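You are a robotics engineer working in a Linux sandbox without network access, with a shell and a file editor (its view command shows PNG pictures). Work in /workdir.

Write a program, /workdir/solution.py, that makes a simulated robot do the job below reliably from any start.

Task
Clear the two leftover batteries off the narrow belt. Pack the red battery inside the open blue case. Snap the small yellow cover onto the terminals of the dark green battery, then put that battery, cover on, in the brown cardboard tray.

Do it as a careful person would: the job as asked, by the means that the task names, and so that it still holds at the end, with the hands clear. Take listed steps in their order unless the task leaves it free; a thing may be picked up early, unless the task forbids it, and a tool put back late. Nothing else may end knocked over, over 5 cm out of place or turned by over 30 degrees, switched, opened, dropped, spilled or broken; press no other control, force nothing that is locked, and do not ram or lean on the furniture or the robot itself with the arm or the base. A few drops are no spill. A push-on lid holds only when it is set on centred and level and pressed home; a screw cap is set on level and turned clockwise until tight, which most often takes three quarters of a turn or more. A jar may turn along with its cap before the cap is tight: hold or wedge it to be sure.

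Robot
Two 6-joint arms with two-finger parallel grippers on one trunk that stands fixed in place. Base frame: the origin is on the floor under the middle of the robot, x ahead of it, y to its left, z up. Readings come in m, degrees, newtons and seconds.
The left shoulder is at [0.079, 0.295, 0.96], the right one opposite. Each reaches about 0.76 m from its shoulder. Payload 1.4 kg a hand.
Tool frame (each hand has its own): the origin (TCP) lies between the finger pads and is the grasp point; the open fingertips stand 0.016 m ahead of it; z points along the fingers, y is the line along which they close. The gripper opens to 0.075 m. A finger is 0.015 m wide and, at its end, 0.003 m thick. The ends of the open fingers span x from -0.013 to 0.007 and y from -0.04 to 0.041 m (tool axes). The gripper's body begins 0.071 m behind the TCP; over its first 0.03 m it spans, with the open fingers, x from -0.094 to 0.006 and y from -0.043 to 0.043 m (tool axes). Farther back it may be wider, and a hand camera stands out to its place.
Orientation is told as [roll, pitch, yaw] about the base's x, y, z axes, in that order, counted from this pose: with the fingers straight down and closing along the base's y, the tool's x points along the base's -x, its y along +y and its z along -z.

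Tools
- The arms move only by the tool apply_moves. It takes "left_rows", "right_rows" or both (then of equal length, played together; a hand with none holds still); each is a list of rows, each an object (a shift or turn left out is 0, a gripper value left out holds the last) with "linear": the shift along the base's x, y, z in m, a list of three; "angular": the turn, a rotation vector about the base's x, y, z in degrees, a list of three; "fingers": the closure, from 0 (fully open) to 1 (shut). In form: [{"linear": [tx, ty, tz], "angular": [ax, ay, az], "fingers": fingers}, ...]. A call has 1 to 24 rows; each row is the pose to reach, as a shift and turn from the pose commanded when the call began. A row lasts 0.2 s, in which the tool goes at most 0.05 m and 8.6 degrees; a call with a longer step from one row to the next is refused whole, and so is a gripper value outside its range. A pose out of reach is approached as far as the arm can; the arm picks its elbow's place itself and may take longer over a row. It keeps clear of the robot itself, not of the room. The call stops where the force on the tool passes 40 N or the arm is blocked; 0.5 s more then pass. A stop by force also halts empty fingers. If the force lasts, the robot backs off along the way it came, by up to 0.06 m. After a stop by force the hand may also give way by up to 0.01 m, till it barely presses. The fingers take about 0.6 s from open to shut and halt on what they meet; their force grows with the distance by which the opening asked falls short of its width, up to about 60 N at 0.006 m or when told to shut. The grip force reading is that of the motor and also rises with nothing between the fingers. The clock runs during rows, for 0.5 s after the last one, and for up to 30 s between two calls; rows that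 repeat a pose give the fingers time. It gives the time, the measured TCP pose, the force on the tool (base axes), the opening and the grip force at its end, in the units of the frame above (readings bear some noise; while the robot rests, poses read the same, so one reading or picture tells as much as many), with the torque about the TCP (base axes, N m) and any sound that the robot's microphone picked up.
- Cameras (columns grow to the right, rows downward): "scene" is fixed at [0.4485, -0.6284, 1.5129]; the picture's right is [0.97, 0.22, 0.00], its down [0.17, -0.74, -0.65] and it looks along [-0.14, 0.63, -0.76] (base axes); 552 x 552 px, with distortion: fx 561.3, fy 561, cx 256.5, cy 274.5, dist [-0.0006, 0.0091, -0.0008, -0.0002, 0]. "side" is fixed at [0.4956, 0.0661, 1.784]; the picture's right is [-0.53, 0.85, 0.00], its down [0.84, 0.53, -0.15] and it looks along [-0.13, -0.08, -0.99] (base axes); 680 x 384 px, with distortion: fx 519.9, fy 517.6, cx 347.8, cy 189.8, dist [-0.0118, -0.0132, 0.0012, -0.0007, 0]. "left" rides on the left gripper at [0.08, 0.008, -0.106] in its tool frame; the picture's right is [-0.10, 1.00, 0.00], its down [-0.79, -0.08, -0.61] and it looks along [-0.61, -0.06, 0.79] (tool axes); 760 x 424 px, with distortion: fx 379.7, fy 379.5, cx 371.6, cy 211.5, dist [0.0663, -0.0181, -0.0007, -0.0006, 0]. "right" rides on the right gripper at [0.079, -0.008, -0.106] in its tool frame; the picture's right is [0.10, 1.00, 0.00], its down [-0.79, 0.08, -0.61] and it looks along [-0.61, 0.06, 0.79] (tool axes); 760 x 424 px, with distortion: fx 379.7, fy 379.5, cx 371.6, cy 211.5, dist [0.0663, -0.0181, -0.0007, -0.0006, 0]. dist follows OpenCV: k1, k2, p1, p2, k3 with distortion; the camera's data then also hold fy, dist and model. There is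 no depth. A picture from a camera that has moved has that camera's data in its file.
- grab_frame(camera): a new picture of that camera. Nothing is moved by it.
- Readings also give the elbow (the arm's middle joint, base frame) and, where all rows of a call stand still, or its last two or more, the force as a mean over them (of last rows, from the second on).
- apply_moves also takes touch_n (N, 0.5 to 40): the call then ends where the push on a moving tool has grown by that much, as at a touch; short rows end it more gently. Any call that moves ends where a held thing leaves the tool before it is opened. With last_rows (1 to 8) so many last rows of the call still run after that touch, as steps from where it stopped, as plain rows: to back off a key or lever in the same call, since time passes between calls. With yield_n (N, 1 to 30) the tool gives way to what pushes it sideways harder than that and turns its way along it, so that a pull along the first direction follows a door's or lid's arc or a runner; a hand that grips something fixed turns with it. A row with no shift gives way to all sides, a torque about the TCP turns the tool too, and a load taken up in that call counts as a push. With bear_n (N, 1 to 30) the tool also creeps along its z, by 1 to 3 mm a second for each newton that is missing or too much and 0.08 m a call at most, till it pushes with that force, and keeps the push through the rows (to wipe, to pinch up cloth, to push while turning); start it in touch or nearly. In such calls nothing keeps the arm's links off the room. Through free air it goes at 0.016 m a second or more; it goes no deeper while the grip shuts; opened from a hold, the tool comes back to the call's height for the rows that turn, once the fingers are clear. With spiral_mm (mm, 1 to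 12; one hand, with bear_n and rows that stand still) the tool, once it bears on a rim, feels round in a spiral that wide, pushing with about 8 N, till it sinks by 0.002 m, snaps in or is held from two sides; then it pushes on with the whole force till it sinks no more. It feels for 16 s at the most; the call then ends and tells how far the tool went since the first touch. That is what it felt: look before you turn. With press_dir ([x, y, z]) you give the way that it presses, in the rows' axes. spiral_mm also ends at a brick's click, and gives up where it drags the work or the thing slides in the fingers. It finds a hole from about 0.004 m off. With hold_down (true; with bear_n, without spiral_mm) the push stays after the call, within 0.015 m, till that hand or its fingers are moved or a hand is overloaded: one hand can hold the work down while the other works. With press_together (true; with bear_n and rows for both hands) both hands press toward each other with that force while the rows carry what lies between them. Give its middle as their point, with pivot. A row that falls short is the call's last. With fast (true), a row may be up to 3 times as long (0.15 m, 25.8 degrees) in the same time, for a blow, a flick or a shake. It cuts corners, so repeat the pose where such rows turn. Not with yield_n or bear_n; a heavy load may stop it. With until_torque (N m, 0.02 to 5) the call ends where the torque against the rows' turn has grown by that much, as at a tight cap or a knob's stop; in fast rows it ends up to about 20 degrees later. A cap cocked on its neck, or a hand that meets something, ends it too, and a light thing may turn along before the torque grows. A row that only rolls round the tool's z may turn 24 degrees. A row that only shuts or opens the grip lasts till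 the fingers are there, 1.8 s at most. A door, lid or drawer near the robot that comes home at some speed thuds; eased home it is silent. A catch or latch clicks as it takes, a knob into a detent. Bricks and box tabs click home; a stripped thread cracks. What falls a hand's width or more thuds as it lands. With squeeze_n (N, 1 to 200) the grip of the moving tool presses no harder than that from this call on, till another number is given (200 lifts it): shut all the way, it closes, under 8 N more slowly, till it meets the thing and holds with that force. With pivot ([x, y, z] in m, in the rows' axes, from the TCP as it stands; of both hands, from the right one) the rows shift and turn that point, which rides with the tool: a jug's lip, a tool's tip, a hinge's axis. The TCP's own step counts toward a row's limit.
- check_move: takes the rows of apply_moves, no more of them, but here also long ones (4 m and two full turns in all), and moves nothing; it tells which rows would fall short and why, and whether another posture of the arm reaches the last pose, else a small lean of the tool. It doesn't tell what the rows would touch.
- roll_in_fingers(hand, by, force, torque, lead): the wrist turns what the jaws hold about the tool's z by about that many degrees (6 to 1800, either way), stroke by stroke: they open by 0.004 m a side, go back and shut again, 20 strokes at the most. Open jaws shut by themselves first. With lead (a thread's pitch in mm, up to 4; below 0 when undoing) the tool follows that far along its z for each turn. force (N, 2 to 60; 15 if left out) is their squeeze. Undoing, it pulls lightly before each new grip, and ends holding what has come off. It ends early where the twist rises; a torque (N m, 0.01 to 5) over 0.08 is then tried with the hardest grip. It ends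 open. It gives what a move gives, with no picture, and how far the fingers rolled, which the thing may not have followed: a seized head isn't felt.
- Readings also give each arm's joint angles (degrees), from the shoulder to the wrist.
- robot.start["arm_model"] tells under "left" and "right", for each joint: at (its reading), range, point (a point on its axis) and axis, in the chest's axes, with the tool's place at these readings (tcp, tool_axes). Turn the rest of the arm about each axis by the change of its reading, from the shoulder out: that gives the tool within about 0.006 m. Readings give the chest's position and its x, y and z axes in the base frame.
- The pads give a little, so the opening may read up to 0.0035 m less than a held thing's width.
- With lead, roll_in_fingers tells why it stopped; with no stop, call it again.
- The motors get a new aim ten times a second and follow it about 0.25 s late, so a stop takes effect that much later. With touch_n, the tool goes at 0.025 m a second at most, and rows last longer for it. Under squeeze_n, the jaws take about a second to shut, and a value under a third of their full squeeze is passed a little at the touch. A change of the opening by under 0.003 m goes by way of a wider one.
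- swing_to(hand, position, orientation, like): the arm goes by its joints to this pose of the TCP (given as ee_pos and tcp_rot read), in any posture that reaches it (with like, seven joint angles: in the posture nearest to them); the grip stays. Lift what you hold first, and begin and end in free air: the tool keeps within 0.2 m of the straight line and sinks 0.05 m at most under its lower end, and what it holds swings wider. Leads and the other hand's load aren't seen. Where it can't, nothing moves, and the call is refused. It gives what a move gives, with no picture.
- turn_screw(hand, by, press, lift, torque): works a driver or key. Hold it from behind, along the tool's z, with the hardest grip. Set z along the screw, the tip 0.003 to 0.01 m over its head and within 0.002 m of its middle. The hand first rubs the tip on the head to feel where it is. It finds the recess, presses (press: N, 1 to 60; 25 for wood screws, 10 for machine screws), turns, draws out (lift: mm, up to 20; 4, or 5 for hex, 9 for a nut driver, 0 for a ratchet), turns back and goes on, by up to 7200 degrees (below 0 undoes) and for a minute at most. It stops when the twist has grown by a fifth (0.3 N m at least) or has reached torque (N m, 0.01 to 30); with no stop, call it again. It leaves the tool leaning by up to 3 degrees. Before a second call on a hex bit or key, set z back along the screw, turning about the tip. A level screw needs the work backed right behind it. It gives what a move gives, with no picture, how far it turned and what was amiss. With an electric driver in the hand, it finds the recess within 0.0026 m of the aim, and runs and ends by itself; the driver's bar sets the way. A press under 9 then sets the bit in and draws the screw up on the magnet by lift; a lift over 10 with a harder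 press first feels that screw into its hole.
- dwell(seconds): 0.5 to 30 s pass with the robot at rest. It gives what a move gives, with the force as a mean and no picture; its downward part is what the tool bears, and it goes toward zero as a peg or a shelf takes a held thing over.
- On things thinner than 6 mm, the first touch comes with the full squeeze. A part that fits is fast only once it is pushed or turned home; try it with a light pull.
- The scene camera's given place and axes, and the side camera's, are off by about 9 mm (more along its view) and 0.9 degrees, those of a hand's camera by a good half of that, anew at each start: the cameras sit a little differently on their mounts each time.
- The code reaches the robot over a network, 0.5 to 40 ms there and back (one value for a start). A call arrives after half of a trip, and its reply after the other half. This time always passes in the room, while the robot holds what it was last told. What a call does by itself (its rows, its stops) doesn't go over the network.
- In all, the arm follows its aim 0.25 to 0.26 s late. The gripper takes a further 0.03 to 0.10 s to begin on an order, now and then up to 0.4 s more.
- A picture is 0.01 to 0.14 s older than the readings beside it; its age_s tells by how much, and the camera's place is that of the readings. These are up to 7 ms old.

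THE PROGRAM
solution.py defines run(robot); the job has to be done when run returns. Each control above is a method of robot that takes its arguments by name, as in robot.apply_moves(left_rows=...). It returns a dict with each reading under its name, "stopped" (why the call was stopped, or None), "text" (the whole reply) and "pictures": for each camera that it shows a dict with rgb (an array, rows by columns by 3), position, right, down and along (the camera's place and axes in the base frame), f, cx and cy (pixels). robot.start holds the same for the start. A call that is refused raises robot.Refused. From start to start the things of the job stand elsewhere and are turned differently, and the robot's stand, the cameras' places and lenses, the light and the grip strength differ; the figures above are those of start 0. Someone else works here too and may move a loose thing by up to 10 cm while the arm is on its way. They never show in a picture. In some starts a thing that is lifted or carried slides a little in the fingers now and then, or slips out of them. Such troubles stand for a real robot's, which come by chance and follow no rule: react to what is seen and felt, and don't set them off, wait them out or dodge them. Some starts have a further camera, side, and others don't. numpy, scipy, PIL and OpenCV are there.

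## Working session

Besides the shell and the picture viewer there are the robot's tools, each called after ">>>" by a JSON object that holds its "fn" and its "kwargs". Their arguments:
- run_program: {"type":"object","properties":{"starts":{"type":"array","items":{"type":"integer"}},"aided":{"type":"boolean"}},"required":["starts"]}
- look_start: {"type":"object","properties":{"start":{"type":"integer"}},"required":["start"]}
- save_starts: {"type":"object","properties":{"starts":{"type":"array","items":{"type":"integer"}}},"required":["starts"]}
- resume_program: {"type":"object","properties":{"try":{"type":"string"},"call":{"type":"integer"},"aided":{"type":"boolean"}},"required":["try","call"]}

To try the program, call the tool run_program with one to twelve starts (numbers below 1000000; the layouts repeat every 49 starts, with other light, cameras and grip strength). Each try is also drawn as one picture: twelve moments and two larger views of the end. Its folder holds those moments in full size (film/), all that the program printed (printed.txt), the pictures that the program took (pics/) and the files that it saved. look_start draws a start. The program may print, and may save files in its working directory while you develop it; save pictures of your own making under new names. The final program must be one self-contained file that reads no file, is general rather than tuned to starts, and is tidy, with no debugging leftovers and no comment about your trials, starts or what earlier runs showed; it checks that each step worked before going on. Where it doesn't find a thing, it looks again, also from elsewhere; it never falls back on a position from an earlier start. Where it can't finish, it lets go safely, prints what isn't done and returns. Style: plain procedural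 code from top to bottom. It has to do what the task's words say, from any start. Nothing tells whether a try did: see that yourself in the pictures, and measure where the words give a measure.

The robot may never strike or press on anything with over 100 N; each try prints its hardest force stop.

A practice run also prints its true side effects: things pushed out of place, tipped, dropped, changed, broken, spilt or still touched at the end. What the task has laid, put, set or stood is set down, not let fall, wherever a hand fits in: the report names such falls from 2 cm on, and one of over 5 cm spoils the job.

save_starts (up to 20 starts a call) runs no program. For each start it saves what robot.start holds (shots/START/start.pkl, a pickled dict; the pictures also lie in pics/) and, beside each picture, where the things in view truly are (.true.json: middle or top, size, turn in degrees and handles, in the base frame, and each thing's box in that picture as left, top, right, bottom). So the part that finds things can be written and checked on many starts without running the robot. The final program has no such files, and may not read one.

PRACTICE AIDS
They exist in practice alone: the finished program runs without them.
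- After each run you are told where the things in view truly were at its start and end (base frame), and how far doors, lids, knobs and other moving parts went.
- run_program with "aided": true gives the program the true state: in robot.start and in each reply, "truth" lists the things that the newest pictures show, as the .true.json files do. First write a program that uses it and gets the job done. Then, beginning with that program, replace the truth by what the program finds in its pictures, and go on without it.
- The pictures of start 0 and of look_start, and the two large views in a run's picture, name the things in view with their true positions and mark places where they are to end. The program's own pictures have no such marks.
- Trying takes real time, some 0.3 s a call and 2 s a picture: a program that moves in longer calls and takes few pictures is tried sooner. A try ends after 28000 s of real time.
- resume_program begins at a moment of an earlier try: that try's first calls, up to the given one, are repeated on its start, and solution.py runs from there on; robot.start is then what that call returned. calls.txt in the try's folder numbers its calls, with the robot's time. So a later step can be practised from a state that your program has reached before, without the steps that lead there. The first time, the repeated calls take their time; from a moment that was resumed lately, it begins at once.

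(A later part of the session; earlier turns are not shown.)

```bash
cd /workdir; cat src/c_vision.py
```

```text
# ---------------------------------------------------------------- seeing

def project(view, points):
    """The pixels of points that are given in the camera's frame."""
    depth = np.maximum(points[..., 2], 0.01)
    x, y = points[..., 0] / depth, points[..., 1] / depth
    k1, k2, p1, p2, k3 = view["dist"]
    r2 = np.minimum(x * x + y * y, 2)
    swell = 1 + r2 * (k1 + r2 * (k2 + r2 * k3)) + 2 * (p1 * y + p2 * x)
    return np.stack([view["f"] * (x * swell + p2 * r2) + view["cx"],
                     view["fy"] * (y * swell + p1 * r2) + view["cy"]], -1)


def sample(image, pixels, order=0):
    return map_coordinates(image, [pixels[..., 1], pixels[..., 0]], order=order)


def shrunk(mask, margin):
    return cv2.erode(np.uint8(mask), np.ones((2 * margin + 1,) * 2, np.uint8)) > 0


def silhouette(view, pose, parts, margin=0):
    """The pixels that convex parts cover, at a pose in the camera's frame."""
    mask = np.zeros(view["rgb"].shape[:2], np.uint8)
    for part in parts:
        pixels = np.clip(project(view, carried(pose, part)), -9999, 9999)
        cv2.fillConvexPoly(mask, cv2.convexHull(pixels.round().astype(np.int32)), 1)
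    return ~shrunk(mask == 0, margin)


def finger_outlines(opening):
    return [(FINGER + Y * opening / 2) * [1, side, 1] for side in (1, -1)]


def past_the_hand(view):
    """The pixels that the hand does not hide."""
    parts = []
    for finger in finger_outlines(ARM[view["hand"]]["opening"]):
        parts += [finger[1:], np.vstack([finger[[0, 1, 6]], finger[[0, 6]] - 0.02 * Z])]
    parts += [prism(100, 200, -75, -71) - 46 * MM * X, prism(100, 110, -75, -61) - 43 * MM * X]
    return ~silhouette(view, expected(view["hand"], "fingers")[0], parts, 3)


def balanced(view):
    """A picture's colours as shares of the belt's white; a dim and grainy one is smoothed between its edges."""
    arm, rgb = ARM[view["hand"]], view["rgb"].astype(np.float32)
    belt = grid(np.linspace(0.38, 0.8, 85), np.linspace(-0.45, 0.4, 121), [BELT_Z])
    pixels = project(view, carried(inv(camera_pose(view["hand"])), belt))
    colours = np.stack([sample(channel, pixels) for channel in cv2.split(cv2.blur(rgb, (5, 5)))], -1)
    colours = np.vstack([colours[colours.min(1) > 0], rgb[::60, ::60].reshape(-1, 3) + 1])
    white = np.median(colours[colours.min(1) >= 0.8 * np.percentile(colours.min(1), 92)], 0)
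    arm["tints"].append(white / white.mean())
    rgb /= np.median(arm["tints"], 0) * white.mean()
    grain = np.mean(abs(np.diff(rgb[..., 0] - rgb[..., 1])))
    arm["dim"] = grain > 0.025
    if arm["dim"]:
        rgb = cv2.GaussianBlur(rgb, (0, 0), 0.5)
        for _ in range(2):
            rgb = cv2.bilateralFilter(rgb, 0, 3 * grain, 5)
    return rgb


def prepare(hand, picture):
    """A picture with the pixels in each thing's colour marked."""
    view = {"fy": picture["f"], "dist": np.zeros(5), **picture, "hand": hand}
    view["rgb"] = balanced(view)
    smooth = cv2.GaussianBlur(view["rgb"], (0, 0), 1.1)
    red, green, blue = cv2.split(smooth)
    hue, vivid, bright = cv2.split(cv2.cvtColor(smooth, cv2.COLOR_RGB2HSV))
    colour = view["colour"] = {
        "tray": (abs(hue - 29) < 9) & (vivid > 0.35),
        "case": (abs(hue - 217) < 12) & (vivid > 0.4),
        "cover": (abs(hue - 48) < 8) & (vivid > 0.5) & (bright > 0.15),
        "green": (abs(hue - 138) < 30) & (vivid > 0.12) & (vivid * bright > 0.035),
        "red": (red - green > np.minimum(0.028, 0.008 + 0.05 * bright)) & (blue - green > 0.3 * (green - red))
        & (red > blue - 0.01),
    }
    dark = (bright < 0.5) & ~colour["tray"] & ~colour["case"] & ~colour["green"]
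    greenish = colour["green"] | (green - np.maximum(red, blue) > 0.015) & (bright < 0.7)
    view["inside"] = dict(colour, green=greenish, red=colour["red"] | dark, gap=dark, fingers=dark)
    view["belt"] = (vivid < 0.16) & (bright > 0.5) & ~colour["red"]
    view["channels"], view["mouth"] = (red, green, blue), {name: np.zeros(dark.shape, bool) for name in RIM}
    return view


def peer_into(view, box):
    """A container's light tints its battery: in there, all that lacks the container's colour counts as that."""
    colour, (red, green, blue) = view["colour"], view["channels"]
    top = SHAPE[box][0][:, 2].max() / MM
    mouth = silhouette(view, expected(view["hand"], box)[0], [prism(*INSIDE[box][0] * 2 / MM, top, top)])
    lining = mouth & colour[box] & view["clear"]
    if lining.sum() < 100 + 0.4 * (mouth & view["clear"]).sum():
        return
    if box == "case":
        name, plain = "red", (blue - red < 0.45 * np.median((blue - red)[lining])) & ~colour["green"]
    else:
        warmth = (red - green) / (red + green + 0.01)
        name, plain = "green", warmth < 0.65 * np.median(warmth[lining])
    colour[name][mouth] = view["inside"][name][mouth] = (plain & ~colour["cover"])[mouth]
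    colour[box][mouth] &= ~plain[mouth]
    view["mouth"][name] = mouth


def outline(view, name, pose, parts):
    """Points along a thing's rim in its own frame, the rim's way there, and the points per edge."""
    edges = []
    if name == "fingers":
        first, second = finger_outlines(ARM[view["hand"]]["opening"])
        for finger in (first, second[::-1]):
            edges += [(a, b, []) for a, b in zip(finger, finger[1:])]
    else:
        rays = [carried(pose, part) @ view["camera"][:3, :3].T for part in parts]
        flat = [(ray[:, :2] / np.maximum(-ray[:, 2:], MM) * 1000).astype(np.float32) for ray in rays]
        hulls = [cv2.convexHull(corners, returnPoints=False)[:, 0] for corners in flat]
        for index in range(len(parts) if name == "cover" else 1):
            others = [project(view, carried(pose, part[hull])).astype(np.float32)
                      for part, hull in zip(parts, hulls) if part is not parts[index]]
            corners = parts[index][hulls[index]]
            edges += [(a, b, others) for a, b in zip(corners, np.roll(corners, -1, 0))]
    rows = []
    for a, b, others in edges:
        ends = carried(pose, np.array([a, b]))
        length = view["f"] * norm(np.subtract(*(ends / norm(ends, axis=1, keepdims=True))))
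        if length > 6:
            count = min(int(length / 3), 40)
            points = a + np.linspace(2.5 / length, 1 - 2.5 / length, count)[:, None] * (b - a)
            for point, pixel in zip(points, project(view, carried(pose, points)).tolist()):
                if all(cv2.pointPolygonTest(other, pixel, True) < -1.5 for other in others):
                    rows.append(np.r_[point, (b - a) / norm(b - a), count])
    rows = np.reshape(rows, (-1, 7))
    if name in HOME:    # a battery's glossy side mirrors the belt when it is seen edge on
        eye, half = inv(pose)[:2, 3], parts[0][:, :2].max(0)
        edge_on = abs((abs(eye) - half) / norm(pose[:3, 3]) - 0.11) < 0.11
        rows = rows[~(edge_on & (np.sign(eye) * rows[:, :2] > half - MM)).any(1)]
    return rows[:, :3], rows[:, 3:6], rows[:, 6]


def find_rim(view, name, mix, pixels, normals, window):
    """How far along each normal the picture shows the thing's rim, and whether it does."""
    steps = np.arange(-np.ceil(window) - 3, np.ceil(window) + 3.1, 0.5)
    line = pixels[:, None] + normals[:, None] * steps[:, None]
    beside = normals[:, None, ::-1] * [1, -1]
    colours = [cv2.remap(view["rgb"], np.float32(line + side * beside), None, cv2.INTER_LINEAR) for side in (-1, 0, 1)]
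    fall = -2 * gaussian_filter1d(np.mean(colours, 0) @ mix, 1.6, axis=1, order=1)
    inside, clear = sample(view["inside"][name], line), sample(view["clear"], line)
    beyond = ~sample(view["colour"].get(name, view["inside"][name]), line)
    score = fall * (fall >= np.roll(fall, 1, 1)) * (fall >= np.roll(fall, -1, 1)) * (fall > 0.025)
    score *= (np.roll(inside, 3, 1) | np.roll(inside, 6, 1)) & np.roll(beyond, -6, 1)
    score *= np.roll(clear, 3, 1) & np.roll(clear, -3, 1) & (abs(steps) <= window)
    best = np.clip((score / (1 + (steps / window) ** 2)).argmax(1), 1, len(steps) - 2)
    rows = np.arange(len(best))
    before, peak, after = (fall[rows, best + side] for side in (-1, 0, 1))
    between = 0.25 * (before - after) / np.minimum(before - 2 * peak + after, -1e-9)
    return steps[best] + np.clip(between, -0.5, 0.5), score[rows, best] > 0


def fit(view, name, start, doubt, window):
    """Fit a thing's outline to the picture, from a pose in the camera's frame with this covariance."""
    backdrop = view["colour"]["case"] if name == "red" else (view["channels"][2] < 0.33) & ~view["colour"]["cover"]
    place = view["camera"] @ start
    parts = [carried(inv(place), np.maximum(carried(place, part), [-9, -9, BELT_Z + BELT_NAP]))
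             for part in SHAPE.get(name, [])]
    open_to_view = unhidden(view, name)
    pose = start
    for window in np.geomspace(window, 2.5, 5 + int(window / 7)):
        points, ways, counts = outline(view, name, pose, parts)
        pixels = project(view, carried(pose, points))
        ways = project(view, carried(pose, points + 1e-5 * ways)) - pixels
        normals = ways[:, ::-1] * [-1, 1] / (norm(ways, axis=1, keepdims=True) + 1e-12)
        shown = sample(view["clear"], pixels) & sample(open_to_view, pixels - 3 * normals)
        if shown.sum() < 8:
            return None
        points, normals, counts, pixels = points[shown], normals[shown], counts[shown], pixels[shown]
        mix, halo, roughness = (DARK_RIM if sample(backdrop, pixels + 3 * normals).mean() > 0.15 else RIM)[name]
        offsets, found = find_rim(view, name, mix, pixels, normals, window)
        rim = pixels + normals * (offsets - halo)[:, None]
        blur = np.hypot(0.15, roughness * view["f"] / carried(pose, points)[:, 2])
        for scale in (0.6, 0.3, 0.2):
            poses = nudged(pose, np.vstack([np.zeros(6), 1e-6 * np.eye(6)]))
            misses = ((project(view, carried(poses, points)) - rim) * normals).sum(-1)
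            miss, effect = misses[0], (misses[1:] - misses[0]) / 1e-6
            trust = found / (0.3**2 + counts * blur**2 / 2) / (1 + (miss / (scale * window + blur)) ** 2) ** 2
            weight, slope = effect * trust @ effect.T, effect * trust @ miss
            sighting = {"pose": pose, "weight": weight, "slope": slope}
            pose = nudged(pose, -inv(np.eye(6) + doubt @ weight) @ (doubt @ slope + difference(pose, start)))
    matched = found & (abs(miss) < 1 + 2 * blur)
    overlap = 1.0
    if name in view["colour"]:
        shape = silhouette(view, pose, parts) & open_to_view
        touched = np.any([patch for patch in view["patches"] if (shape & patch).sum() > 0.1 * patch.sum()], 0)
        overlap = (shape & touched).sum() / max((shape | touched).sum(), 1)
    return dict(sighting, score=matched.mean() * overlap, shown=shown.mean())


def unhidden(view, name):
    """The pixels in which neither the hand nor another thing may stand in front of this one."""
    others = np.any([mask for other, mask in view["colour"].items() if other not in (name, "red")], 0)
    return view["clear"] & (~shrunk(others, 1) | shrunk(view["mouth"][name] & ~view["colour"]["cover"], 2))


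def hidden(view, name):
    """Whether something stands in front of nearly all of the place where a thing is expected."""
    shape = silhouette(view, expected(view["hand"], name)[0], SHAPE[name])
    return (shape & unhidden(view, name)).sum() < 0.3 * shape.sum()


def colour_shows(view, name):
    """Whether the picture has a small thing's colour where that is expected."""
    if name not in ANCHOR or name not in ("red", "green", "cover"):
        return False
    pose = expected(view["hand"], name)[0]
    shape = silhouette(view, pose, SHAPE[name]) & unhidden(view, name)
    about = silhouette(view, pose, SHAPE[name], int(2 * MM * view["f"] / norm(pose[:3, 3]))) & view["clear"]
    behind_battery = HOLDER[name] == "green" and pose[:3, 2] @ pose[:3, 3] > 0
    return view["inside"][name][about].sum() > 30 + (0 if behind_battery else 0.5 * shape.sum())


def patches(view, name):
    """The largest patches in a thing's colour, with the holes that print and glare leave filled."""
    if name not in view["colour"]:
        return []
    mask = np.uint8(view["colour"][name] & view["clear"])
    mask = cv2.morphologyEx(mask, cv2.MORPH_OPEN, np.ones((3, 3), np.uint8))
    bridge = int(9 * MM * view["f"] / max(view["camera"][2, 3] - BELT_Z, 0.12))
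    _, groups = cv2.connectedComponents(cv2.dilate(mask, np.ones((bridge, bridge), np.uint8)))
    groups *= mask
    filled = []
    for group in 1 + np.argsort(-np.bincount(groups.ravel())[1:])[:5]:
        hull = cv2.convexHull(cv2.findNonZero(np.uint8(groups == group)))
        filled.append(cv2.fillConvexPoly(np.zeros_like(mask), hull, 1).astype(bool))
    open_to_view = unhidden(view, name) | (mask > 0)
    return [patch & open_to_view for patch in filled]


def floor_under(name, point):
    """The height of what a thing at this point would stand on."""
    for box, (half, floor) in INSIDE.items():
        if name not in INSIDE and box in ANCHOR and (abs(carried(inv(pose_of(box)), point)[0, :2]) < half).all():
            return BELT_Z + floor
    return BELT_Z


def belt_middle():
    """Roughly how far ahead the narrow belt runs, going by the things on it."""
    return np.median([pose_of(name)[0, 3] for name in ANCHOR] or [0.5])


def gap_guesses(view):
    """The pose of the longest dark slit that runs between two belts behind the things, if there is one."""
    lines = shift(grid(belt_middle() + np.arange(0, 0.2, 0.002), [0], [BELT_Z + BELT_NAP]))
    lines = lines[:, None] @ turn(Z, np.arange(-10, 11) * DEG)
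    pixels = project(view, carried(inv(view["camera"]) @ lines, grid([0], np.linspace(-0.38, 0.38, 100), [0])))
    dark, belt = sample(view["inside"]["gap"] & view["clear"], pixels), sample(view["belt"], pixels)
    slit = (dark & np.roll(belt, 6, 0) & np.roll(belt, -6, 0)).sum(-1)
    return [lines.reshape(-1, 4, 4)[gaussian_filter1d(1.0 * slit, 1.5, 0).argmax()]] if slit.max() > 15 else []


def guesses(view, name):
    """Resting poses at which a thing would cover a patch of its colour, the likeliest first."""
    eye, to_camera = view["camera"][:3, 3], inv(view["camera"])
    corners = np.vstack(SHAPE[name])
    size = np.sort(np.ptp(corners, axis=0))
    cell = norm(size) / 24
    cells = grid(np.arange(-32, 33), np.arange(-32, 33), [0]) * cell
    votes = np.float32(2 * np.any(view["patches"], 0) - 1) * unhidden(view, name)
    ranked = []
    for patch in view["patches"]:
        rows, columns = np.nonzero(patch)
        ray = view["camera"][:3, :3] @ [columns.mean() - view["cx"], rows.mean() - view["cy"], view["f"]]
        scale = (BELT_Z + size[0] / 2 - eye[2]) / min(ray[2], -1)
        middle = eye + scale * ray
        if len(rows) * scale**2 < 0.2 * size[0] * size[2] or not (0.3 < middle[0] < 0.85 and abs(middle[1]) < 0.6):
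            continue
        evidence = sample(votes, project(view, carried(to_camera, middle + cells)), 1).reshape(65, 65)
        for rest in RESTS[name]:
            poses = shift(middle) @ turn(Z, np.arange(0, 180, 10) * DEG) @ rest
            trials = []
            for pose in resting(name, poses, floor_under(name, middle)):
                rays = carried(pose, corners) - eye
                shadow = (eye + rays * (middle[2] - eye[2]) / np.minimum(rays[:, 2:], -MM) - middle) / cell
                stencil = np.zeros((65, 65), np.float32)
                cv2.fillConvexPoly(stencil, cv2.convexHull(np.int32((shadow[:, 1::-1] + 32) * 16)), 1, shift=4)
                cover = cv2.filter2D(evidence, -1, stencil, borderType=cv2.BORDER_CONSTANT)
                trials.append((cover.max(), shift(cells[cover.argmax()]) @ pose))
            scores = np.array([score for score, _ in trials])
            peaks = np.flatnonzero((scores >= np.roll(scores, 1)) & (scores > np.roll(scores, -1)))
            ranked += [trials[peak] for peak in peaks[np.argsort(-scores[peaks])[:2]]]
    return [pose for score, pose in sorted(ranked, key=lambda trial: -trial[0])[:6] if score > 30]


def standing_doubt(name):
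    """How well a thing's pose is known from the mere fact that it rests somewhere."""
    tilt, height = {"green": (1.0, 0.3), "red": (1, 0.6), "cover": (0.3, 0.2), "gap": (0.02, 0.1)}.get(name, (0.3, 0.5))
    return spread(tilt, 0.05 if name == "gap" else 60, 100, height) * ([1, 1, 1, 1, 0, 1] if name == "gap" else 1)


def search(view, name, misfit):
    """The best fit of a thing anywhere in the picture, if it is convincing.

    More is asked of it while the thing's colour shows at the known place, unless the outline is a misfit there.
    """
    known = snapshot()
    before = pose_of(name) if name in ANCHOR else UPRIGHT
    in_place = name in FOUND - FALLEN and not misfit and colour_shows(view, name) or name == "cover" and capped()
    best, least = None, 0.7 if in_place else 0.43 if name in FALLEN else 0.5
    for guess in gap_guesses(view) if name == "gap" else guesses(view, name):
        usual = np.allclose(guess[2, :3], RESTS[name][0][2, :3], atol=0.1)
        lengthwise = 0 if usual else 2
        if (usual or name == "green") and guess[:3, lengthwise] @ before[:3, lengthwise] < 0:
            guess = nudged(guess, np.r_[np.pi * Z, 0, 0, 0])
        believe(name, guess, standing_doubt(name) * [1, 1, 0.2, 0.1, 0.1, 1])
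        pose, effect = expected(view["hand"], name)
        window = np.clip(0.1 * norm(np.ptp(SHAPE[name][0], axis=0)) * view["f"] / norm(pose[:3, 3]), 5, 20)
        sighting = fit(view, name, pose, effect @ COVARIANCE @ effect.T, window)
        elsewhere = norm(guess[:2, 3] - before[:2, 3]) > 30 * MM and not in_place
        enough = 0.15 if name == "gap" else 0.45 if usual and (elsewhere or name in INSIDE) else 0.75
        if sighting and sighting["shown"] > enough:
            sighting["score"] -= 0 if usual or name in FALLEN - {"red"} else 0.1
            if sighting["score"] > (best["score"] if best else least):
                best = dict(sighting, guess=shift(guess[:3, 3]) if name == "gap" else guess)
    restore(known)
    return best


def follow(view, name):
    """Fit a thing near where it is expected."""
    pose, effect = expected(view["hand"], name)
    doubt = effect @ COVARIANCE @ effect.T
    window = 3 + 3 * np.sqrt(doubt[3, 3] + doubt[4, 4]) * view["f"] / norm(pose[:3, 3])
    return fit(view, name, pose, doubt, min(window, 25))


def observe(view, name):
    """Bring what is known of a thing up to date; returns whether the picture shows it."""
    if name == "cover" and capped() and colour_shows(view, name):
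        return True
    hand = view["hand"]
    view["camera"] = camera_pose(hand)
    view["patches"] = patches(view, name)
    tracked = name in FOUND or HOLDER.get(name) or name == "fingers"
    near = follow(view, name) if tracked else None
    score = near["score"] if near else 0
    on_rim = name in FOUND & FALLEN and propped(name, pose_of(name)) and colour_shows(view, name)
    if score < 0.65 and not on_rim and name not in ["fingers"] + load(hand):
        anywhere = search(view, name, near and near["shown"] > 0.75 and score < 0.15)
        if anywhere and anywhere["score"] > score + 0.15:
            if name not in FOUND or not fuse(hand, name, anywhere, 25):
                view["puzzling"] |= name in FOUND
                believe(name, anywhere["guess"], standing_doubt(name))
                fuse(hand, name, anywhere, np.inf)
                loosen(name, standing_doubt(name) * (1 - anywhere["shown"]) / 3)
            return True
    fitted = score > 0.4 and near["shown"] > 0.2
    if fitted and fuse(hand, name, near, 25):
        return True
    view["puzzling"] |= fitted or name in load(hand)
    return tracked and not fitted and colour_shows(view, name)


def tell_ends(view):
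    """A toppled green battery has its terminals at the end where its top face and labels break its colour."""
    marks = np.vstack([grid(np.linspace(-9, 9, 7), np.linspace(-5, 5, 4), [21.5]),
                       grid(np.linspace(-9, 9, 7), [-8.3, 8.3], np.linspace(11, 19, 4))]) * MM
    poses = pose_of("green") @ np.array([UPRIGHT, shift(-2.6 * MM * Z) @ turn(X, np.pi)])
    rays = carried(inv(poses), view["camera"][None, :3, 3]) - marks
    facing = np.maximum((rays * np.trunc(marks / SHAPE["green"][0].max(0))).sum(-1) / norm(rays, axis=-1), 0)
    votes = np.where(view["colour"]["green"], -1.0, 1.0) * view["clear"]
    evidence = (facing * sample(votes, project(view, carried(inv(view["camera"]) @ poses, marks)))).sum(1)
    if evidence[1] > evidence[0] + 5:
        believe("green", poses[1], spread(1, 3, 2, 0.5))


def rejoin(view):
    """A cover that was not heard coming off, and has green behind it, is still on its battery."""
    battery = pose_of("cover") @ inv(SEAT)
    shape = silhouette(view, inv(view["camera"]) @ battery, SHAPE["green"]) & unhidden(view, "green")
    if (shape & view["colour"]["green"]).sum() > 0.2 * shape.sum():
        believe("green", resting("green", battery, floor_under("green", battery[:3, 3])), spread(1, 5, 2, 0.5))
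        believe("cover", pose_of("green") @ SEAT, SEAT_DOUBT, "green")
        view["seen"].add("green")


def filling(views, name, poses):
    """How well a battery at each of these poses, in its container's frame, fills its patch in all the views."""
    marks = grid(*[np.linspace(-1, 1, count) for count in (5, 4, 8)])
    points = carried(poses, marks[(abs(marks) == 1).sum(1) > 1] * SHAPE[name][0].max(0))
    within = (abs(points[..., :2]) < INSIDE[HOME[name]][0]).all(-1)
    low = points[..., 2] < SHAPE[HOME[name]][0][:, 2].max()
    compass, misfit = YAWS[:, :2, 0].T, 0
    for view in views:
        pixels = project(view, carried(view["container"], points))
        shown = sample(view["clear"], pixels) & ~(low & (sample(view["mouth"][name], pixels) != within))
        extents = (pixels @ compass).max(1, where=shown[..., None], initial=-9999)
        misfit += np.log1p((extents - (view["patch"] @ compass).max(0)) ** 2 / 4).mean(1)
    return np.exp(-misfit / len(views))


def fit_at_rim(views, name):
    """The pose that best fills a battery's patches, be it on a floor, leaning or on the rim, and how well it does."""
    box, dice = pose_of(HOME[name]), np.random.default_rng(0)
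    rim, sides = SHAPE[HOME[name]][0][:, 2].max(), np.array([FLAT, ON_EDGE])
    leaning = turn(X, np.r_[0, 30:75:5, 90] * DEG)[:, None] @ np.array([FLAT, turn(Z, 90 * DEG) @ ON_EDGE])
    poses = np.vstack([resting(name, sides, rim), *resting(name, leaning, INSIDE[HOME[name]][1] / 2 - rim)])
    poses = (shift((inv(box) @ pose_of(name))[:3, 3] * [1, 1, 0]) @ YAWS[:, None] @ poses).reshape(-1, 4, 4)
    scores = np.zeros(len(poses))
    for reach in np.geomspace(1, 0.02, 80):
        others = nudged(poses, reach * spread(0, 25, 20, 0) * dice.normal(size=(len(poses), 6)))
        rivals = filling(views, name, others)
        poses, scores = np.where((rivals > scores)[:, None, None], others, poses), np.maximum(rivals, scores)
    scores[poses[:, 2, 3] > rim / 3] *= 0.8     # it is likelier to lie than to stand out over the rim
    return box @ poses[scores.argmax()], scores.max()


def note_clutter(view):
    """Count the places where the belt looks bare, and those where something unknown darkens it."""
    unexplained = view["clear"].copy()
    for name in ANCHOR:
        unexplained &= ~silhouette(view, expected(view["hand"], name)[0], SHAPE[name], 3) | (name == "gap")
    places = ROOM_CORNER + CELL * grid(*map(np.arange, ROOM_CELLS), [0])
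    pixels = project(view, carried(inv(camera_pose(view["hand"])), places)).reshape(*ROOM_CELLS, 2)
    CLUTTER[:] += sample(unexplained * np.where(view["rgb"].min(2) < 0.35, 1.0, -3.0), pixels)


def examine(hand, picture):
    """Learn all that one picture of a hand's camera tells.

    Where it contradicts what was known, the arm is suspected first, and only then the things.
    """
    view = prepare(hand, picture)
    held = load(hand)
    known = snapshot()
    for looseness in (1, 5):
        restore(known)
        forget((hand, "play"), looseness * ARM_DOUBT["play"])
        view.update(puzzling=False, clear=np.ones(view["belt"].shape, bool))
        if held:
            loosen(held[0], looseness * SLIDE[held[0]])
        else:
            observe(view, "fingers")
        view["clear"] = past_the_hand(view)
        view["seen"] = {name for name in held if observe(view, name)}
        for name in held:
            view["clear"] &= ~silhouette(view, expected(hand, name)[0], SHAPE[name], 2)
        for name in SHAPE:
            if name not in held and observe(view, name):
                view["seen"].add(name)
            if name in INSIDE and name in view["seen"] | FOUND:
                peer_into(view, name)
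            if name == "green" and name in view["seen"] - set(held) and toppled(name):
                tell_ends(view)
            if name == "cover" and name in view["seen"] and snapped() and not (HOLDER["cover"] or HOLDER["green"]):
                rejoin(view)
        if not view["puzzling"]:
            break
    else:
        UPSETS.append("a puzzling picture")
    FOUND.update(view["seen"])
    note_clutter(view)
    return view
```

```bash
cd /workdir; cat src/d_plan.py src/e_move.py; cd dev; python3 mk.py hook.py foot.py rim.py
```

```text
# ---------------------------------------------------------------- planning

JOINT_LOW = np.array([-100, -60, -57, -176, -84, -116]) * DEG
JOINT_HIGH = np.array([100, 110, 70, -6, 84, 116]) * DEG
GAPE = 16 * MM      # how much wider than a thing the fingers open to take it
LET_GO = {"red": 7 * MM, "green": GAPE, "cover": GAPE}      # and to leave it
DETOUR = 5          # the cost of setting a thing down on the way
POOR_SIGHT = 1.5    # and of working with a hand whose camera is dim
HOVER = {"case": 46 * MM, "tray": 90 * MM, "green": 35 * MM}   # how high over its goal a thing is brought


class Setback(Exception):
    """A step did not work out; the job goes on from whatever a fresh look shows."""


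def hand_at(place, heading, tilt=0.0):
    return shift(place) @ turn(Z, heading) @ turn(Y, -tilt) @ FINGERS_DOWN


def joints_at(hand, tool):
    """The readings at which the tool truly has these poses."""
    return joints_for(hand, inv(stand_error(hand)) @ tool) - joint_errors(hand)


def joint_room(joints):
    """How far the joints are from their limits. The elbow's angle counts half, as it gains little reach there."""
    return (np.minimum(joints - JOINT_LOW, JOINT_HIGH - joints) * [1, 1, 0.5, 1, 1, 1]).min(-1)


def within_reach(hand, tool):
    """The readings for a pose, with the tool leaning outward as far as the reach demands."""
    outward = (tool[:3, 3] - SHOULDER[hand]) * [1, 1, 0]
    leans = np.outer(np.arange(0, 60) * DEG, np.r_[np.cross(outward, Z) / norm(outward), 0, 0, 0])
    joints = joints_at(hand, nudged(tool, leans))
    return joints[np.argmax(np.minimum(joint_room(joints), 0))]


def hand_points(opening):
    """Points all over the lower side of a hand, in its tool frame."""
    points = []
    for back in np.arange(0, 80, 10):
        for x in np.linspace(-min(6 + 0.9 * back, 80), 7, 2 + back // 15):
            points += [(x, side * (opening / MM / 2 + out), 16 - back)
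                       for side in (-1, 1) for out in (0, np.interp(back, [0, 28, 70], [3, 8, 25]))]
    body = grid(np.linspace(-94, 6, 7), np.linspace(-55, 55, 8), [-68])
    camera = CAMERA / MM + grid([-12, 0, 12], [-30, -15, 0, 15, 30], [-12, 12])
    return np.vstack([points, body, camera]) * MM


def free_space(*ignored):
    """The distance from each cell of the room above the belt to the nearest thing."""
    heights = CLUTTER_HEIGHT * cv2.morphologyEx(np.float32(CLUTTER > 0), cv2.MORPH_OPEN, np.ones((7, 7)))
    for name in SHAPE:
        if name in ANCHOR and name != "gap" and name not in ignored and not HOLDER[name]:
            solids = [corners_of(name)]
            if name in INSIDE:
                solids.append(carried(pose_of(name), prism(*INSIDE[name][0] * 2 / MM, 0, 0)) * [1, 1, 0])
            for solid in solids:
                footprint = cv2.convexHull(np.int32((solid - ROOM_CORNER)[:, 1::-1] / CELL * 16))
                cv2.fillConvexPoly(heights, footprint, solid[:, 2].max() - BELT_Z, shift=4)
                cv2.polylines(heights, [footprint], True, solids[0][:, 2].max() - BELT_Z, shift=4)
    return distance_transform_edt(heights[..., None] <= np.arange(48) * CELL, CELL) - CELL / 2


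def clearance(space, poses, points):
    """How near these points come to any thing, at each of the poses."""
    cells = np.rint((carried(poses, points) - ROOM_CORNER) / CELL).astype(int)
    return space[tuple(np.moveaxis(np.clip(cells, 0, np.array(space.shape) - 1), -1, 0))].min(-1)


def awkwardness(hand, tools, opening, space):
    """A cost for working at each tool pose; endless where it is out of reach or in something's way."""
    room = joint_room(joints_at(hand, tools))
    cost = np.full(room.shape, np.inf)
    usable = (room > 1.5 * DEG) & (tools[..., 2, 2] < -0.3)
    tools, points = tools[usable], hand_points(opening)
    room = np.minimum(room[usable], joint_room(joints_at(hand, raised(tools, 30 * MM))))
    gap = np.minimum(clearance(space, tools, points),
                     carried(tools, points[points[:, 2] < -20 * MM])[..., 2].min(-1) - BELT_Z)
    tilt = -np.arcsin(tools[:, 2, 0])
    cost[usable] = (np.where(gap > 2 * MM, 12 * np.exp(-gap / (5 * MM)), np.inf)
                    + 3 * np.exp(-room / (6 * DEG)) + ((tilt - 10 * DEG) / (30 * DEG)) ** 2)
    return cost + POOR_SIGHT * ARM[hand]["dim"]


def body_grips(name, pose, skews=UPRIGHT[None]):
    """The ways to take a resting thing by two sides: tool poses in its frame, and widths.

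    A capped battery that stands is taken the narrowest way only, since the fingers would else pry the cover off.
    One that is propped up is taken by the part that stands out over the case's rim.
    """
    corners = carried(pose, np.vstack(SHAPE[name]))
    bottom, top = np.sort(corners[:, 2])[[0, -1]]
    lowest = bottom + (0 if name == "cover" else 3.5 * MM)
    ends = np.sort(carried(inv(pose_of(name)), corners_of(name)), axis=0)[[0, -1]]
    size, aim, grips, widths = ends[1] - ends[0], np.r_[carried(pose, ends).mean(0)[:2], top - 19 * MM], [], []
    if propped(name, pose):
        aim = np.average(corners, 0, corners[:, 2] - bottom)
        aim[2] = min(top - 3 * MM, corners_of("case")[:, 2].max() + 14 * MM)
    axes = [axis for axis in np.argsort(size) if abs(pose[2, axis]) <= max(0.3, abs(pose[2, :3]).min())]
    for axis in axes[:1] if load(name) and 2 not in axes else axes:
        fingers = np.vstack(finger_outlines(size[axis] + GAPE))
        for side, tilt in grid([0, np.pi], np.arange(-35, 61, 5) * DEG):
            tools = hand_at(aim, np.arctan2(-pose[0, axis], pose[1, axis]) + side, tilt) @ skews @ shift(-8 * MM * Z)
            too_low = lowest - carried(tools, fingers)[..., 2].min(-1, keepdims=True)
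            grips += list(inv(pose) @ raised(tools, np.maximum(too_low, 0)))
            widths += [size[axis]] * len(tools)
    return np.array(grips), np.array(widths)


def skewed_grips(name, pose):
    """The handiest grips that are a little aslant or off the middle, for a thing that allows no proper one."""
    skews = grid(*[[-1, 0, 1]] * 3)
    slant = turn(X, 15 * DEG * skews[:, 2])
    skews[:, 2] = abs(skews[:, 2])
    grips, widths = body_grips(name, pose, slant @ shift(skews * [6, 4, 4] * MM))
    cost = taking_cost(name, (grips, widths), free_space(name)).min(0) + np.resize(abs(skews).sum(1), len(grips))
    return cheapest(grips, cost, 20)[0], cheapest(widths, cost, 20)[0]


def rib_grips(name, pose):
    """The ways to take the cover by its rib, with the fingertips standing on its plate."""
    rib = SHAPE[name][-1]
    grips = np.array([hand_at(0 * Z, heading, tilt) @ shift([-3 * MM * np.sign(tilt), 0, -13 * MM])
                      for heading, tilt in grid([0, np.pi], np.arange(-30, 46, 5) * DEG)])
    grips = raised(grips, rib[:, 2].min() - carried(grips, FINGER)[..., 2].min(-1, keepdims=True))
    return grips, np.full(len(grips), np.ptp(rib[:, 1]))


def handling(poses, grips, widths, space, gape=GAPE):
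    """The cost, by hand, pose and grip, of taking or leaving a thing at these poses."""
    cost = np.zeros((len(HANDS), len(poses), len(grips)))
    for index, hand in enumerate(HANDS):
        for width in set(widths):
            tools = poses[:, None] @ grips[widths == width]
            cost[index][:, widths == width] = awkwardness(hand, tools, width + gape, space)
    return cost + (widths / (45 * MM)) ** 2


def taking_cost(name, ways, space):
    """The cost, by hand and grip, of taking a thing from where it is, with the camera's view of it free."""
    pose = pose_of(name)
    eyes = raised(pose @ ways[0], 20 * MM) @ shift(CAMERA)
    sight = clearance(space, np.eye(4), np.linspace(pose[:3, 3], eyes[:, :3, 3], 60, axis=1))
    return handling(pose[None], *ways, space)[:, 0] + 20 * (sight < 5 * MM)


def cheapest(poses, costs, count=240):
    order = np.argsort(costs)[:count]
    return poses[order], costs[order]


def belt_spots(name, rest):
    """Poses on the narrow belt, and a cost for crowding other things or the belt's edge there."""
    behind = pose_of("gap")[0, 3]
    places = grid(behind - np.arange(0.03, 0.16, 0.025), np.arange(-0.24, 0.25, 0.03), [0])
    places = [place for place in places if floor_under(name, place) == BELT_Z]
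    poses = resting(name, (shift(places)[:, None] @ YAWS @ rest).reshape(-1, 4, 4), BELT_Z)
    gap = clearance(free_space(name), shift(poses[:, :3, 3] * [1, 1, 0]), np.zeros((1, 3)))
    edge = np.exp((behind - 0.155 - poses[:, 0, 3]) / 0.02)
    return poses[gap > 38 * MM], (8 * np.exp(-gap / (20 * MM)) + 0.5 * edge)[gap > 38 * MM]


def berths(name, rest):
    """Poses in a battery's container, and a cost for coming near its walls."""
    box = HOME[name]
    half, floor = INSIDE[box]
    places = grid(*(np.linspace(-1, 1, 5)[:, None] * (half - 22 * MM)).T * 0.85, [0])
    poses = (shift(places)[:, None] @ YAWS @ rest).reshape(-1, 4, 4)
    gap = (half - abs(carried(poses, 1.05 * np.vstack(SHAPE[name]))[..., :2])).min((1, 2))
    heading = np.arctan2(pose_of(box)[1, 0], pose_of(box)[0, 0])
    poses = resting(name, shift(pose_of(box)[:3, 3]) @ turn(Z, heading) @ poses, BELT_Z + floor)
    return poses[gap > 4 * MM], 12 * np.exp(-gap[gap > 4 * MM] / (0.15 * half[1]))


def seats(batteries):
    """The cover's two poses on the green battery, for each pose of that."""
    return (batteries[..., None, :, :] @ turn(Z, np.array([0, np.pi])) @ SEAT).reshape(-1, 4, 4)


def capping_cost(batteries, *gone):
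    """The cost of bringing the cover onto the green battery if that stands at these poses."""
    ways = rib_grips("cover", pose_of("cover"))
    cost = taking_cost("cover", ways, free_space("cover", *gone))[:, None]
    cost = cost + 2 * handling(seats(batteries), *ways, free_space("cover", "green"))
    return cost.min((0, 2)).reshape(-1, 2).min(1)


def onward_cost(name, poses, goals, goal_costs):
    """The cost of bringing a thing in one go from each of these poses to the best goal."""
    ways, space = body_grips(name, poses[0]), free_space(name)
    leaving = (handling(goals, *ways, space, LET_GO[name]) + goal_costs[:, None]).min(1, keepdims=True)
    return (handling(poses, *ways, space) + leaving).min((0, 2))


def turning_cost(tools):
    """A slight preference, by hand, for tool poses that the hand is already over."""
    misses = np.array([difference(tools, tool_pose(hand)) for hand in HANDS])
    return 1 - np.exp(-norm(misses[..., :3], axis=-1) / (12 * DEG) - norm(misses[..., 3:5], axis=-1) / (20 * MM))


def best_grip(name, ways, goals, goal_costs):
    """The cost, hand, grip and width of the best way to take a thing to one of the goals."""
    pose = pose_of(name)
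    grips, widths = ways(name, pose)
    cost = taking_cost(name, (grips, widths), free_space(name, HOLDER[name])) + turning_cost(pose @ grips)
    space = free_space(name, "green") if ways is rib_grips else free_space(name)
    cost += (handling(goals, grips, widths, space, LET_GO[name]) + goal_costs[:, None]).min(1)
    hand, grip = np.unravel_index(cost.argmin(), cost.shape)
    return cost.min(), HANDS[hand], grips[grip], widths[grip]


def best_goal(hand, name, goals, goal_costs, space):
    """The goal at which the hand can best leave what it holds."""
    grip = inv(pose_of(name)) @ tool_pose(hand)
    cost = goal_costs + awkwardness(hand, goals @ grip, ARM[hand]["opening"] + LET_GO[name], space)
    cost += turning_cost(goals @ grip)[HANDS.index(hand)]
    if cost.min() == np.inf:
        raise Setback(f"the {hand} hand reaches no place for the {WORDS[name]}")
    return goals[cost.argmin()]


def route(hand, goal):
    """Joint angles up from here, across and down to the goal, high enough even if the load slides down."""
    start, space = tool_pose(hand), free_space()
    held = [corners_of(name) - slid * SLIDE[name][5] * Z for name in load(hand) for slid in (0, 8)]
    points = np.vstack([hand_points(ARM[hand]["opening"])] + [carried(inv(start), corners) for corners in held])
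    for height in np.arange(min(start[2, 3], goal[2, 3], BELT_Z + 0.17), BELT_Z + 0.18, 0.01):
        def lifted(tool):
            return within_reach(hand, raised(tool, max(height - tool[2, 3], 0)))
        across = np.linspace(lifted(start), lifted(goal), 9) + joint_errors(hand)
        across = np.array([lifted(tool) for tool in stand_error(hand) @ frames(hand, across)[-1]])
        swept = frames(hand, np.linspace(across[:-1], across[1:], 5) + joint_errors(hand))[-1]
        if clearance(space, stand_error(hand) @ swept, points).min() > 14 * MM:
            break
    return [*across, within_reach(hand, goal)]


# ---------------------------------------------------------------- moving

PARKED = {"left": hand_at([0.3, 0.36, 0.98], 0), "right": hand_at([0.3, -0.36, 0.98], 0)}


def play(robot, hand, rows, **options):
    reply = robot.apply_moves(**{hand + "_rows": rows}, **options)
    take_readings(reply)
    if reply["stopped"] or "out of reach" in reply["text"]:
        for arm in ARM.values() if reply["stopped"] else [ARM[hand]]:
            arm["aim"] = arm["joints"]
        ARM[hand]["stopped"] = True
        raise Setback(reply["stopped"] or f"the {hand} arm fell short")


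def renew_aim(robot, hand):
    """After a stop, command the arm to the pose it stands at, so that its commanded pose is known again."""
    reply = robot.dwell(seconds=0.5)
    ARM[hand]["stopped"] = False
    take_readings(robot.swing_to(hand=hand, position=reply[hand + "_ee_pos"], orientation=reply[hand + "_tcp_rot"],
                                 like=reply[hand + "_joint angles"]))
    ARM[hand]["aim"] = joints_for(hand, read_pose(reply, hand))


def command(robot, hand, aims, stride, pause=1):
    """Lead the commanded pose through these joint angles, by at most stride a row."""
    arm = ARM[hand]
    aims = np.vstack([arm["aim"], aims])
    aims = np.linspace(aims[:-1], aims[1:], 6, axis=1).reshape(-1, 6)
    tools = frames(hand, aims)[-1]
    steps = difference(tools[1:], tools[:-1])
    rows = np.r_[0, np.cumsum(np.maximum(norm(steps[:, 3:], axis=1) / stride, norm(steps[:, :3], axis=1) / (7 * DEG)))]
    marks = np.r_[np.linspace(0, rows[-1], int(rows[-1]) + 2)[1:], np.full(pause, rows[-1])]
    aims = np.transpose([np.interp(marks, rows, angles) for angles in aims.T])
    for first in range(0, len(aims), 24):
        steps = difference(frames(hand, aims[first:first + 24])[-1], frames(hand, arm["aim"])[-1])
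        play(robot, hand, [{"linear": step[3:].tolist(), "angular": (step[:3] / DEG).tolist()} for step in steps])
        arm["aim"] = aims[first + len(steps) - 1]


def drive(robot, hand, path, stride, pause=1):
    """Bring the joints along a path, commanding them ahead by as much as friction holds them back."""
    arm = ARM[hand]
    if joint_room(np.array(path)).min() < -2.5 * DEG:
        raise Setback(f"the {hand} arm cannot reach that far")
    path = np.vstack([arm["joints"], path])
    lead, aims = arm["aim"] - arm["joints"], []
    for joints, step in zip(path[1:], np.diff(path, axis=0)):
        slack = np.maximum(FRICTION_LAG - np.sign(step) * (lead + DROOP), 0)
        lead = lead + np.sign(step) * slack * (1 - np.exp(-abs(step) / FRICTION_LAG))
        aims.append(joints + lead)
    command(robot, hand, aims, stride, pause)


def straight(robot, hand, goal):
    start = tool_pose(hand)
    step = difference(goal, start)
    parts = np.linspace(0, 1, 2 + int(norm(step[3:]) / (4 * MM)))[1:]
    drive(robot, hand, [within_reach(hand, nudged(start, part * step)) for part in parts], 10 * MM)


def lift(robot, hand, height):
    straight(robot, hand, raised(tool_pose(hand), height))


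def travel(robot, hand, goal):
    """Go to a pose in free air, with the other hand out of the way."""
    for other in HANDS:
        if other != hand:
            park(robot, other)
    drive(robot, hand, route(hand, goal), (20 if load(hand) else 30) * MM, 2)


def park(robot, hand):
    if norm(difference(PARKED[hand], tool_pose(hand))[3:]) > 50 * MM:
        drive(robot, hand, route(hand, PARKED[hand]), 30 * MM)


def steer(robot, hand, step):
    """Turn and shift the tool a little. The elbow rests, so that each other joint has a direction of its own."""
    joints = ARM[hand]["joints"]
    tools = frames(hand, joints + joint_errors(hand) + 1e-6 * np.diag([1, 1, 0, 1, 1, 1]))[-1]
    worth = np.array([0.02, 0.02, 0.02, 1, 1, 1])
    change = np.linalg.lstsq((difference(tools, tools[2]) * worth).T / 1e-6, step * worth, rcond=1e-6)[0]
    drive(robot, hand, [joints + change], 4 * MM)


def press(robot, hand, force):
    """Bear straight down with about this force, and with none to the sides."""
    poses = frames(hand, ARM[hand]["joints"] + joint_errors(hand))
    lead = torques(poses, (poses[-1] @ shift(20 * MM * Z))[:3, 3], -force * Z) / STIFFNESS
    lead[1] += FRICTION_LAG[1] * (force > 0)
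    command(robot, hand, [ARM[hand]["joints"] + lead], 6 * MM)


def borne(hand):
    """Whether the arm is held up, or the wrist held back, by more than friction accounts for."""
    lag = ARM[hand]["aim"] - ARM[hand]["joints"]
    return lag[1] + 0.6 * min(lag[2], 0) > 1.6 * DEG or abs(lag[3:]).max() > 2.3 * DEG


def lower_to(robot, hand, goal, tolerance):
    """Come down to a pose inside a funnel, unless something bears the hand before that."""
    if tool_pose(hand)[2, 3] - goal[2, 3] > 13 * MM and not borne(hand):
        straight(robot, hand, raised(goal, 5 * MM))
    for _ in range(20):
        miss = difference(goal, tool_pose(hand))
        aside, above = norm(miss[3:5]), -miss[5]
        if aside < tolerance and above < tolerance or borne(hand):
            return
        sink = np.clip(0.7 * above - 2 * max(aside - tolerance, 0), 0, 5 * MM)
        steer(robot, hand, np.r_[0.4 * miss[:3], 0.7 * miss[3:5], -sink])


def touch_down(robot, hand, goal):
    """Creep down, over a goal, till the hand sinks no further under a light push."""
    force = 0
    for _ in range(40):
        before = tool_pose(hand)
        if force:
            press(robot, hand, force)
        else:
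            steer(robot, hand, np.r_[0, 0, 0, np.clip(0.6 * difference(goal, before)[3:5], -MM, MM), -1.5 * MM])
        force = force + 1 if before[2, 3] - tool_pose(hand)[2, 3] < (0.5 + 0.3 * force) * MM else 0
        if force > 2:
            return
    raise Setback(f"the {hand} hand feels nothing under it")


def set_fingers(robot, hand, opening):
    if abs(opening - ARM[hand]["opening"]) > 2 * MM:
        play(robot, hand, [{"fingers": float(np.clip(1 - opening / FULL_OPENING, 0, 1))}] * 3, squeeze_n=45)


1645 lines
unused ['_N']
```

```bash
cd /workdir; sed -i 's/\btrials\b/candidates/g; s/\btrial\b/entry/g' src/c_vision.py; grep -n "candidates\|entry" src/c_vision.py; awk 'length>120{print FILENAME": "FNR}' src/*; cd dev; python3 mk.py hook.py foot.py rim.py
```

```text
277:            candidates = []
284:                candidates.append((cover.max(), shift(cells[cover.argmax()]) @ pose))
285:            scores = np.array([score for score, _ in candidates])
287:            ranked += [candidates[peak] for peak in peaks[np.argsort(-scores[peaks])[:2]]]
288:    return [pose for score, pose in sorted(ranked, key=lambda entry: -entry[0])[:6] if score > 30]
1645 lines
unused ['_N']
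```

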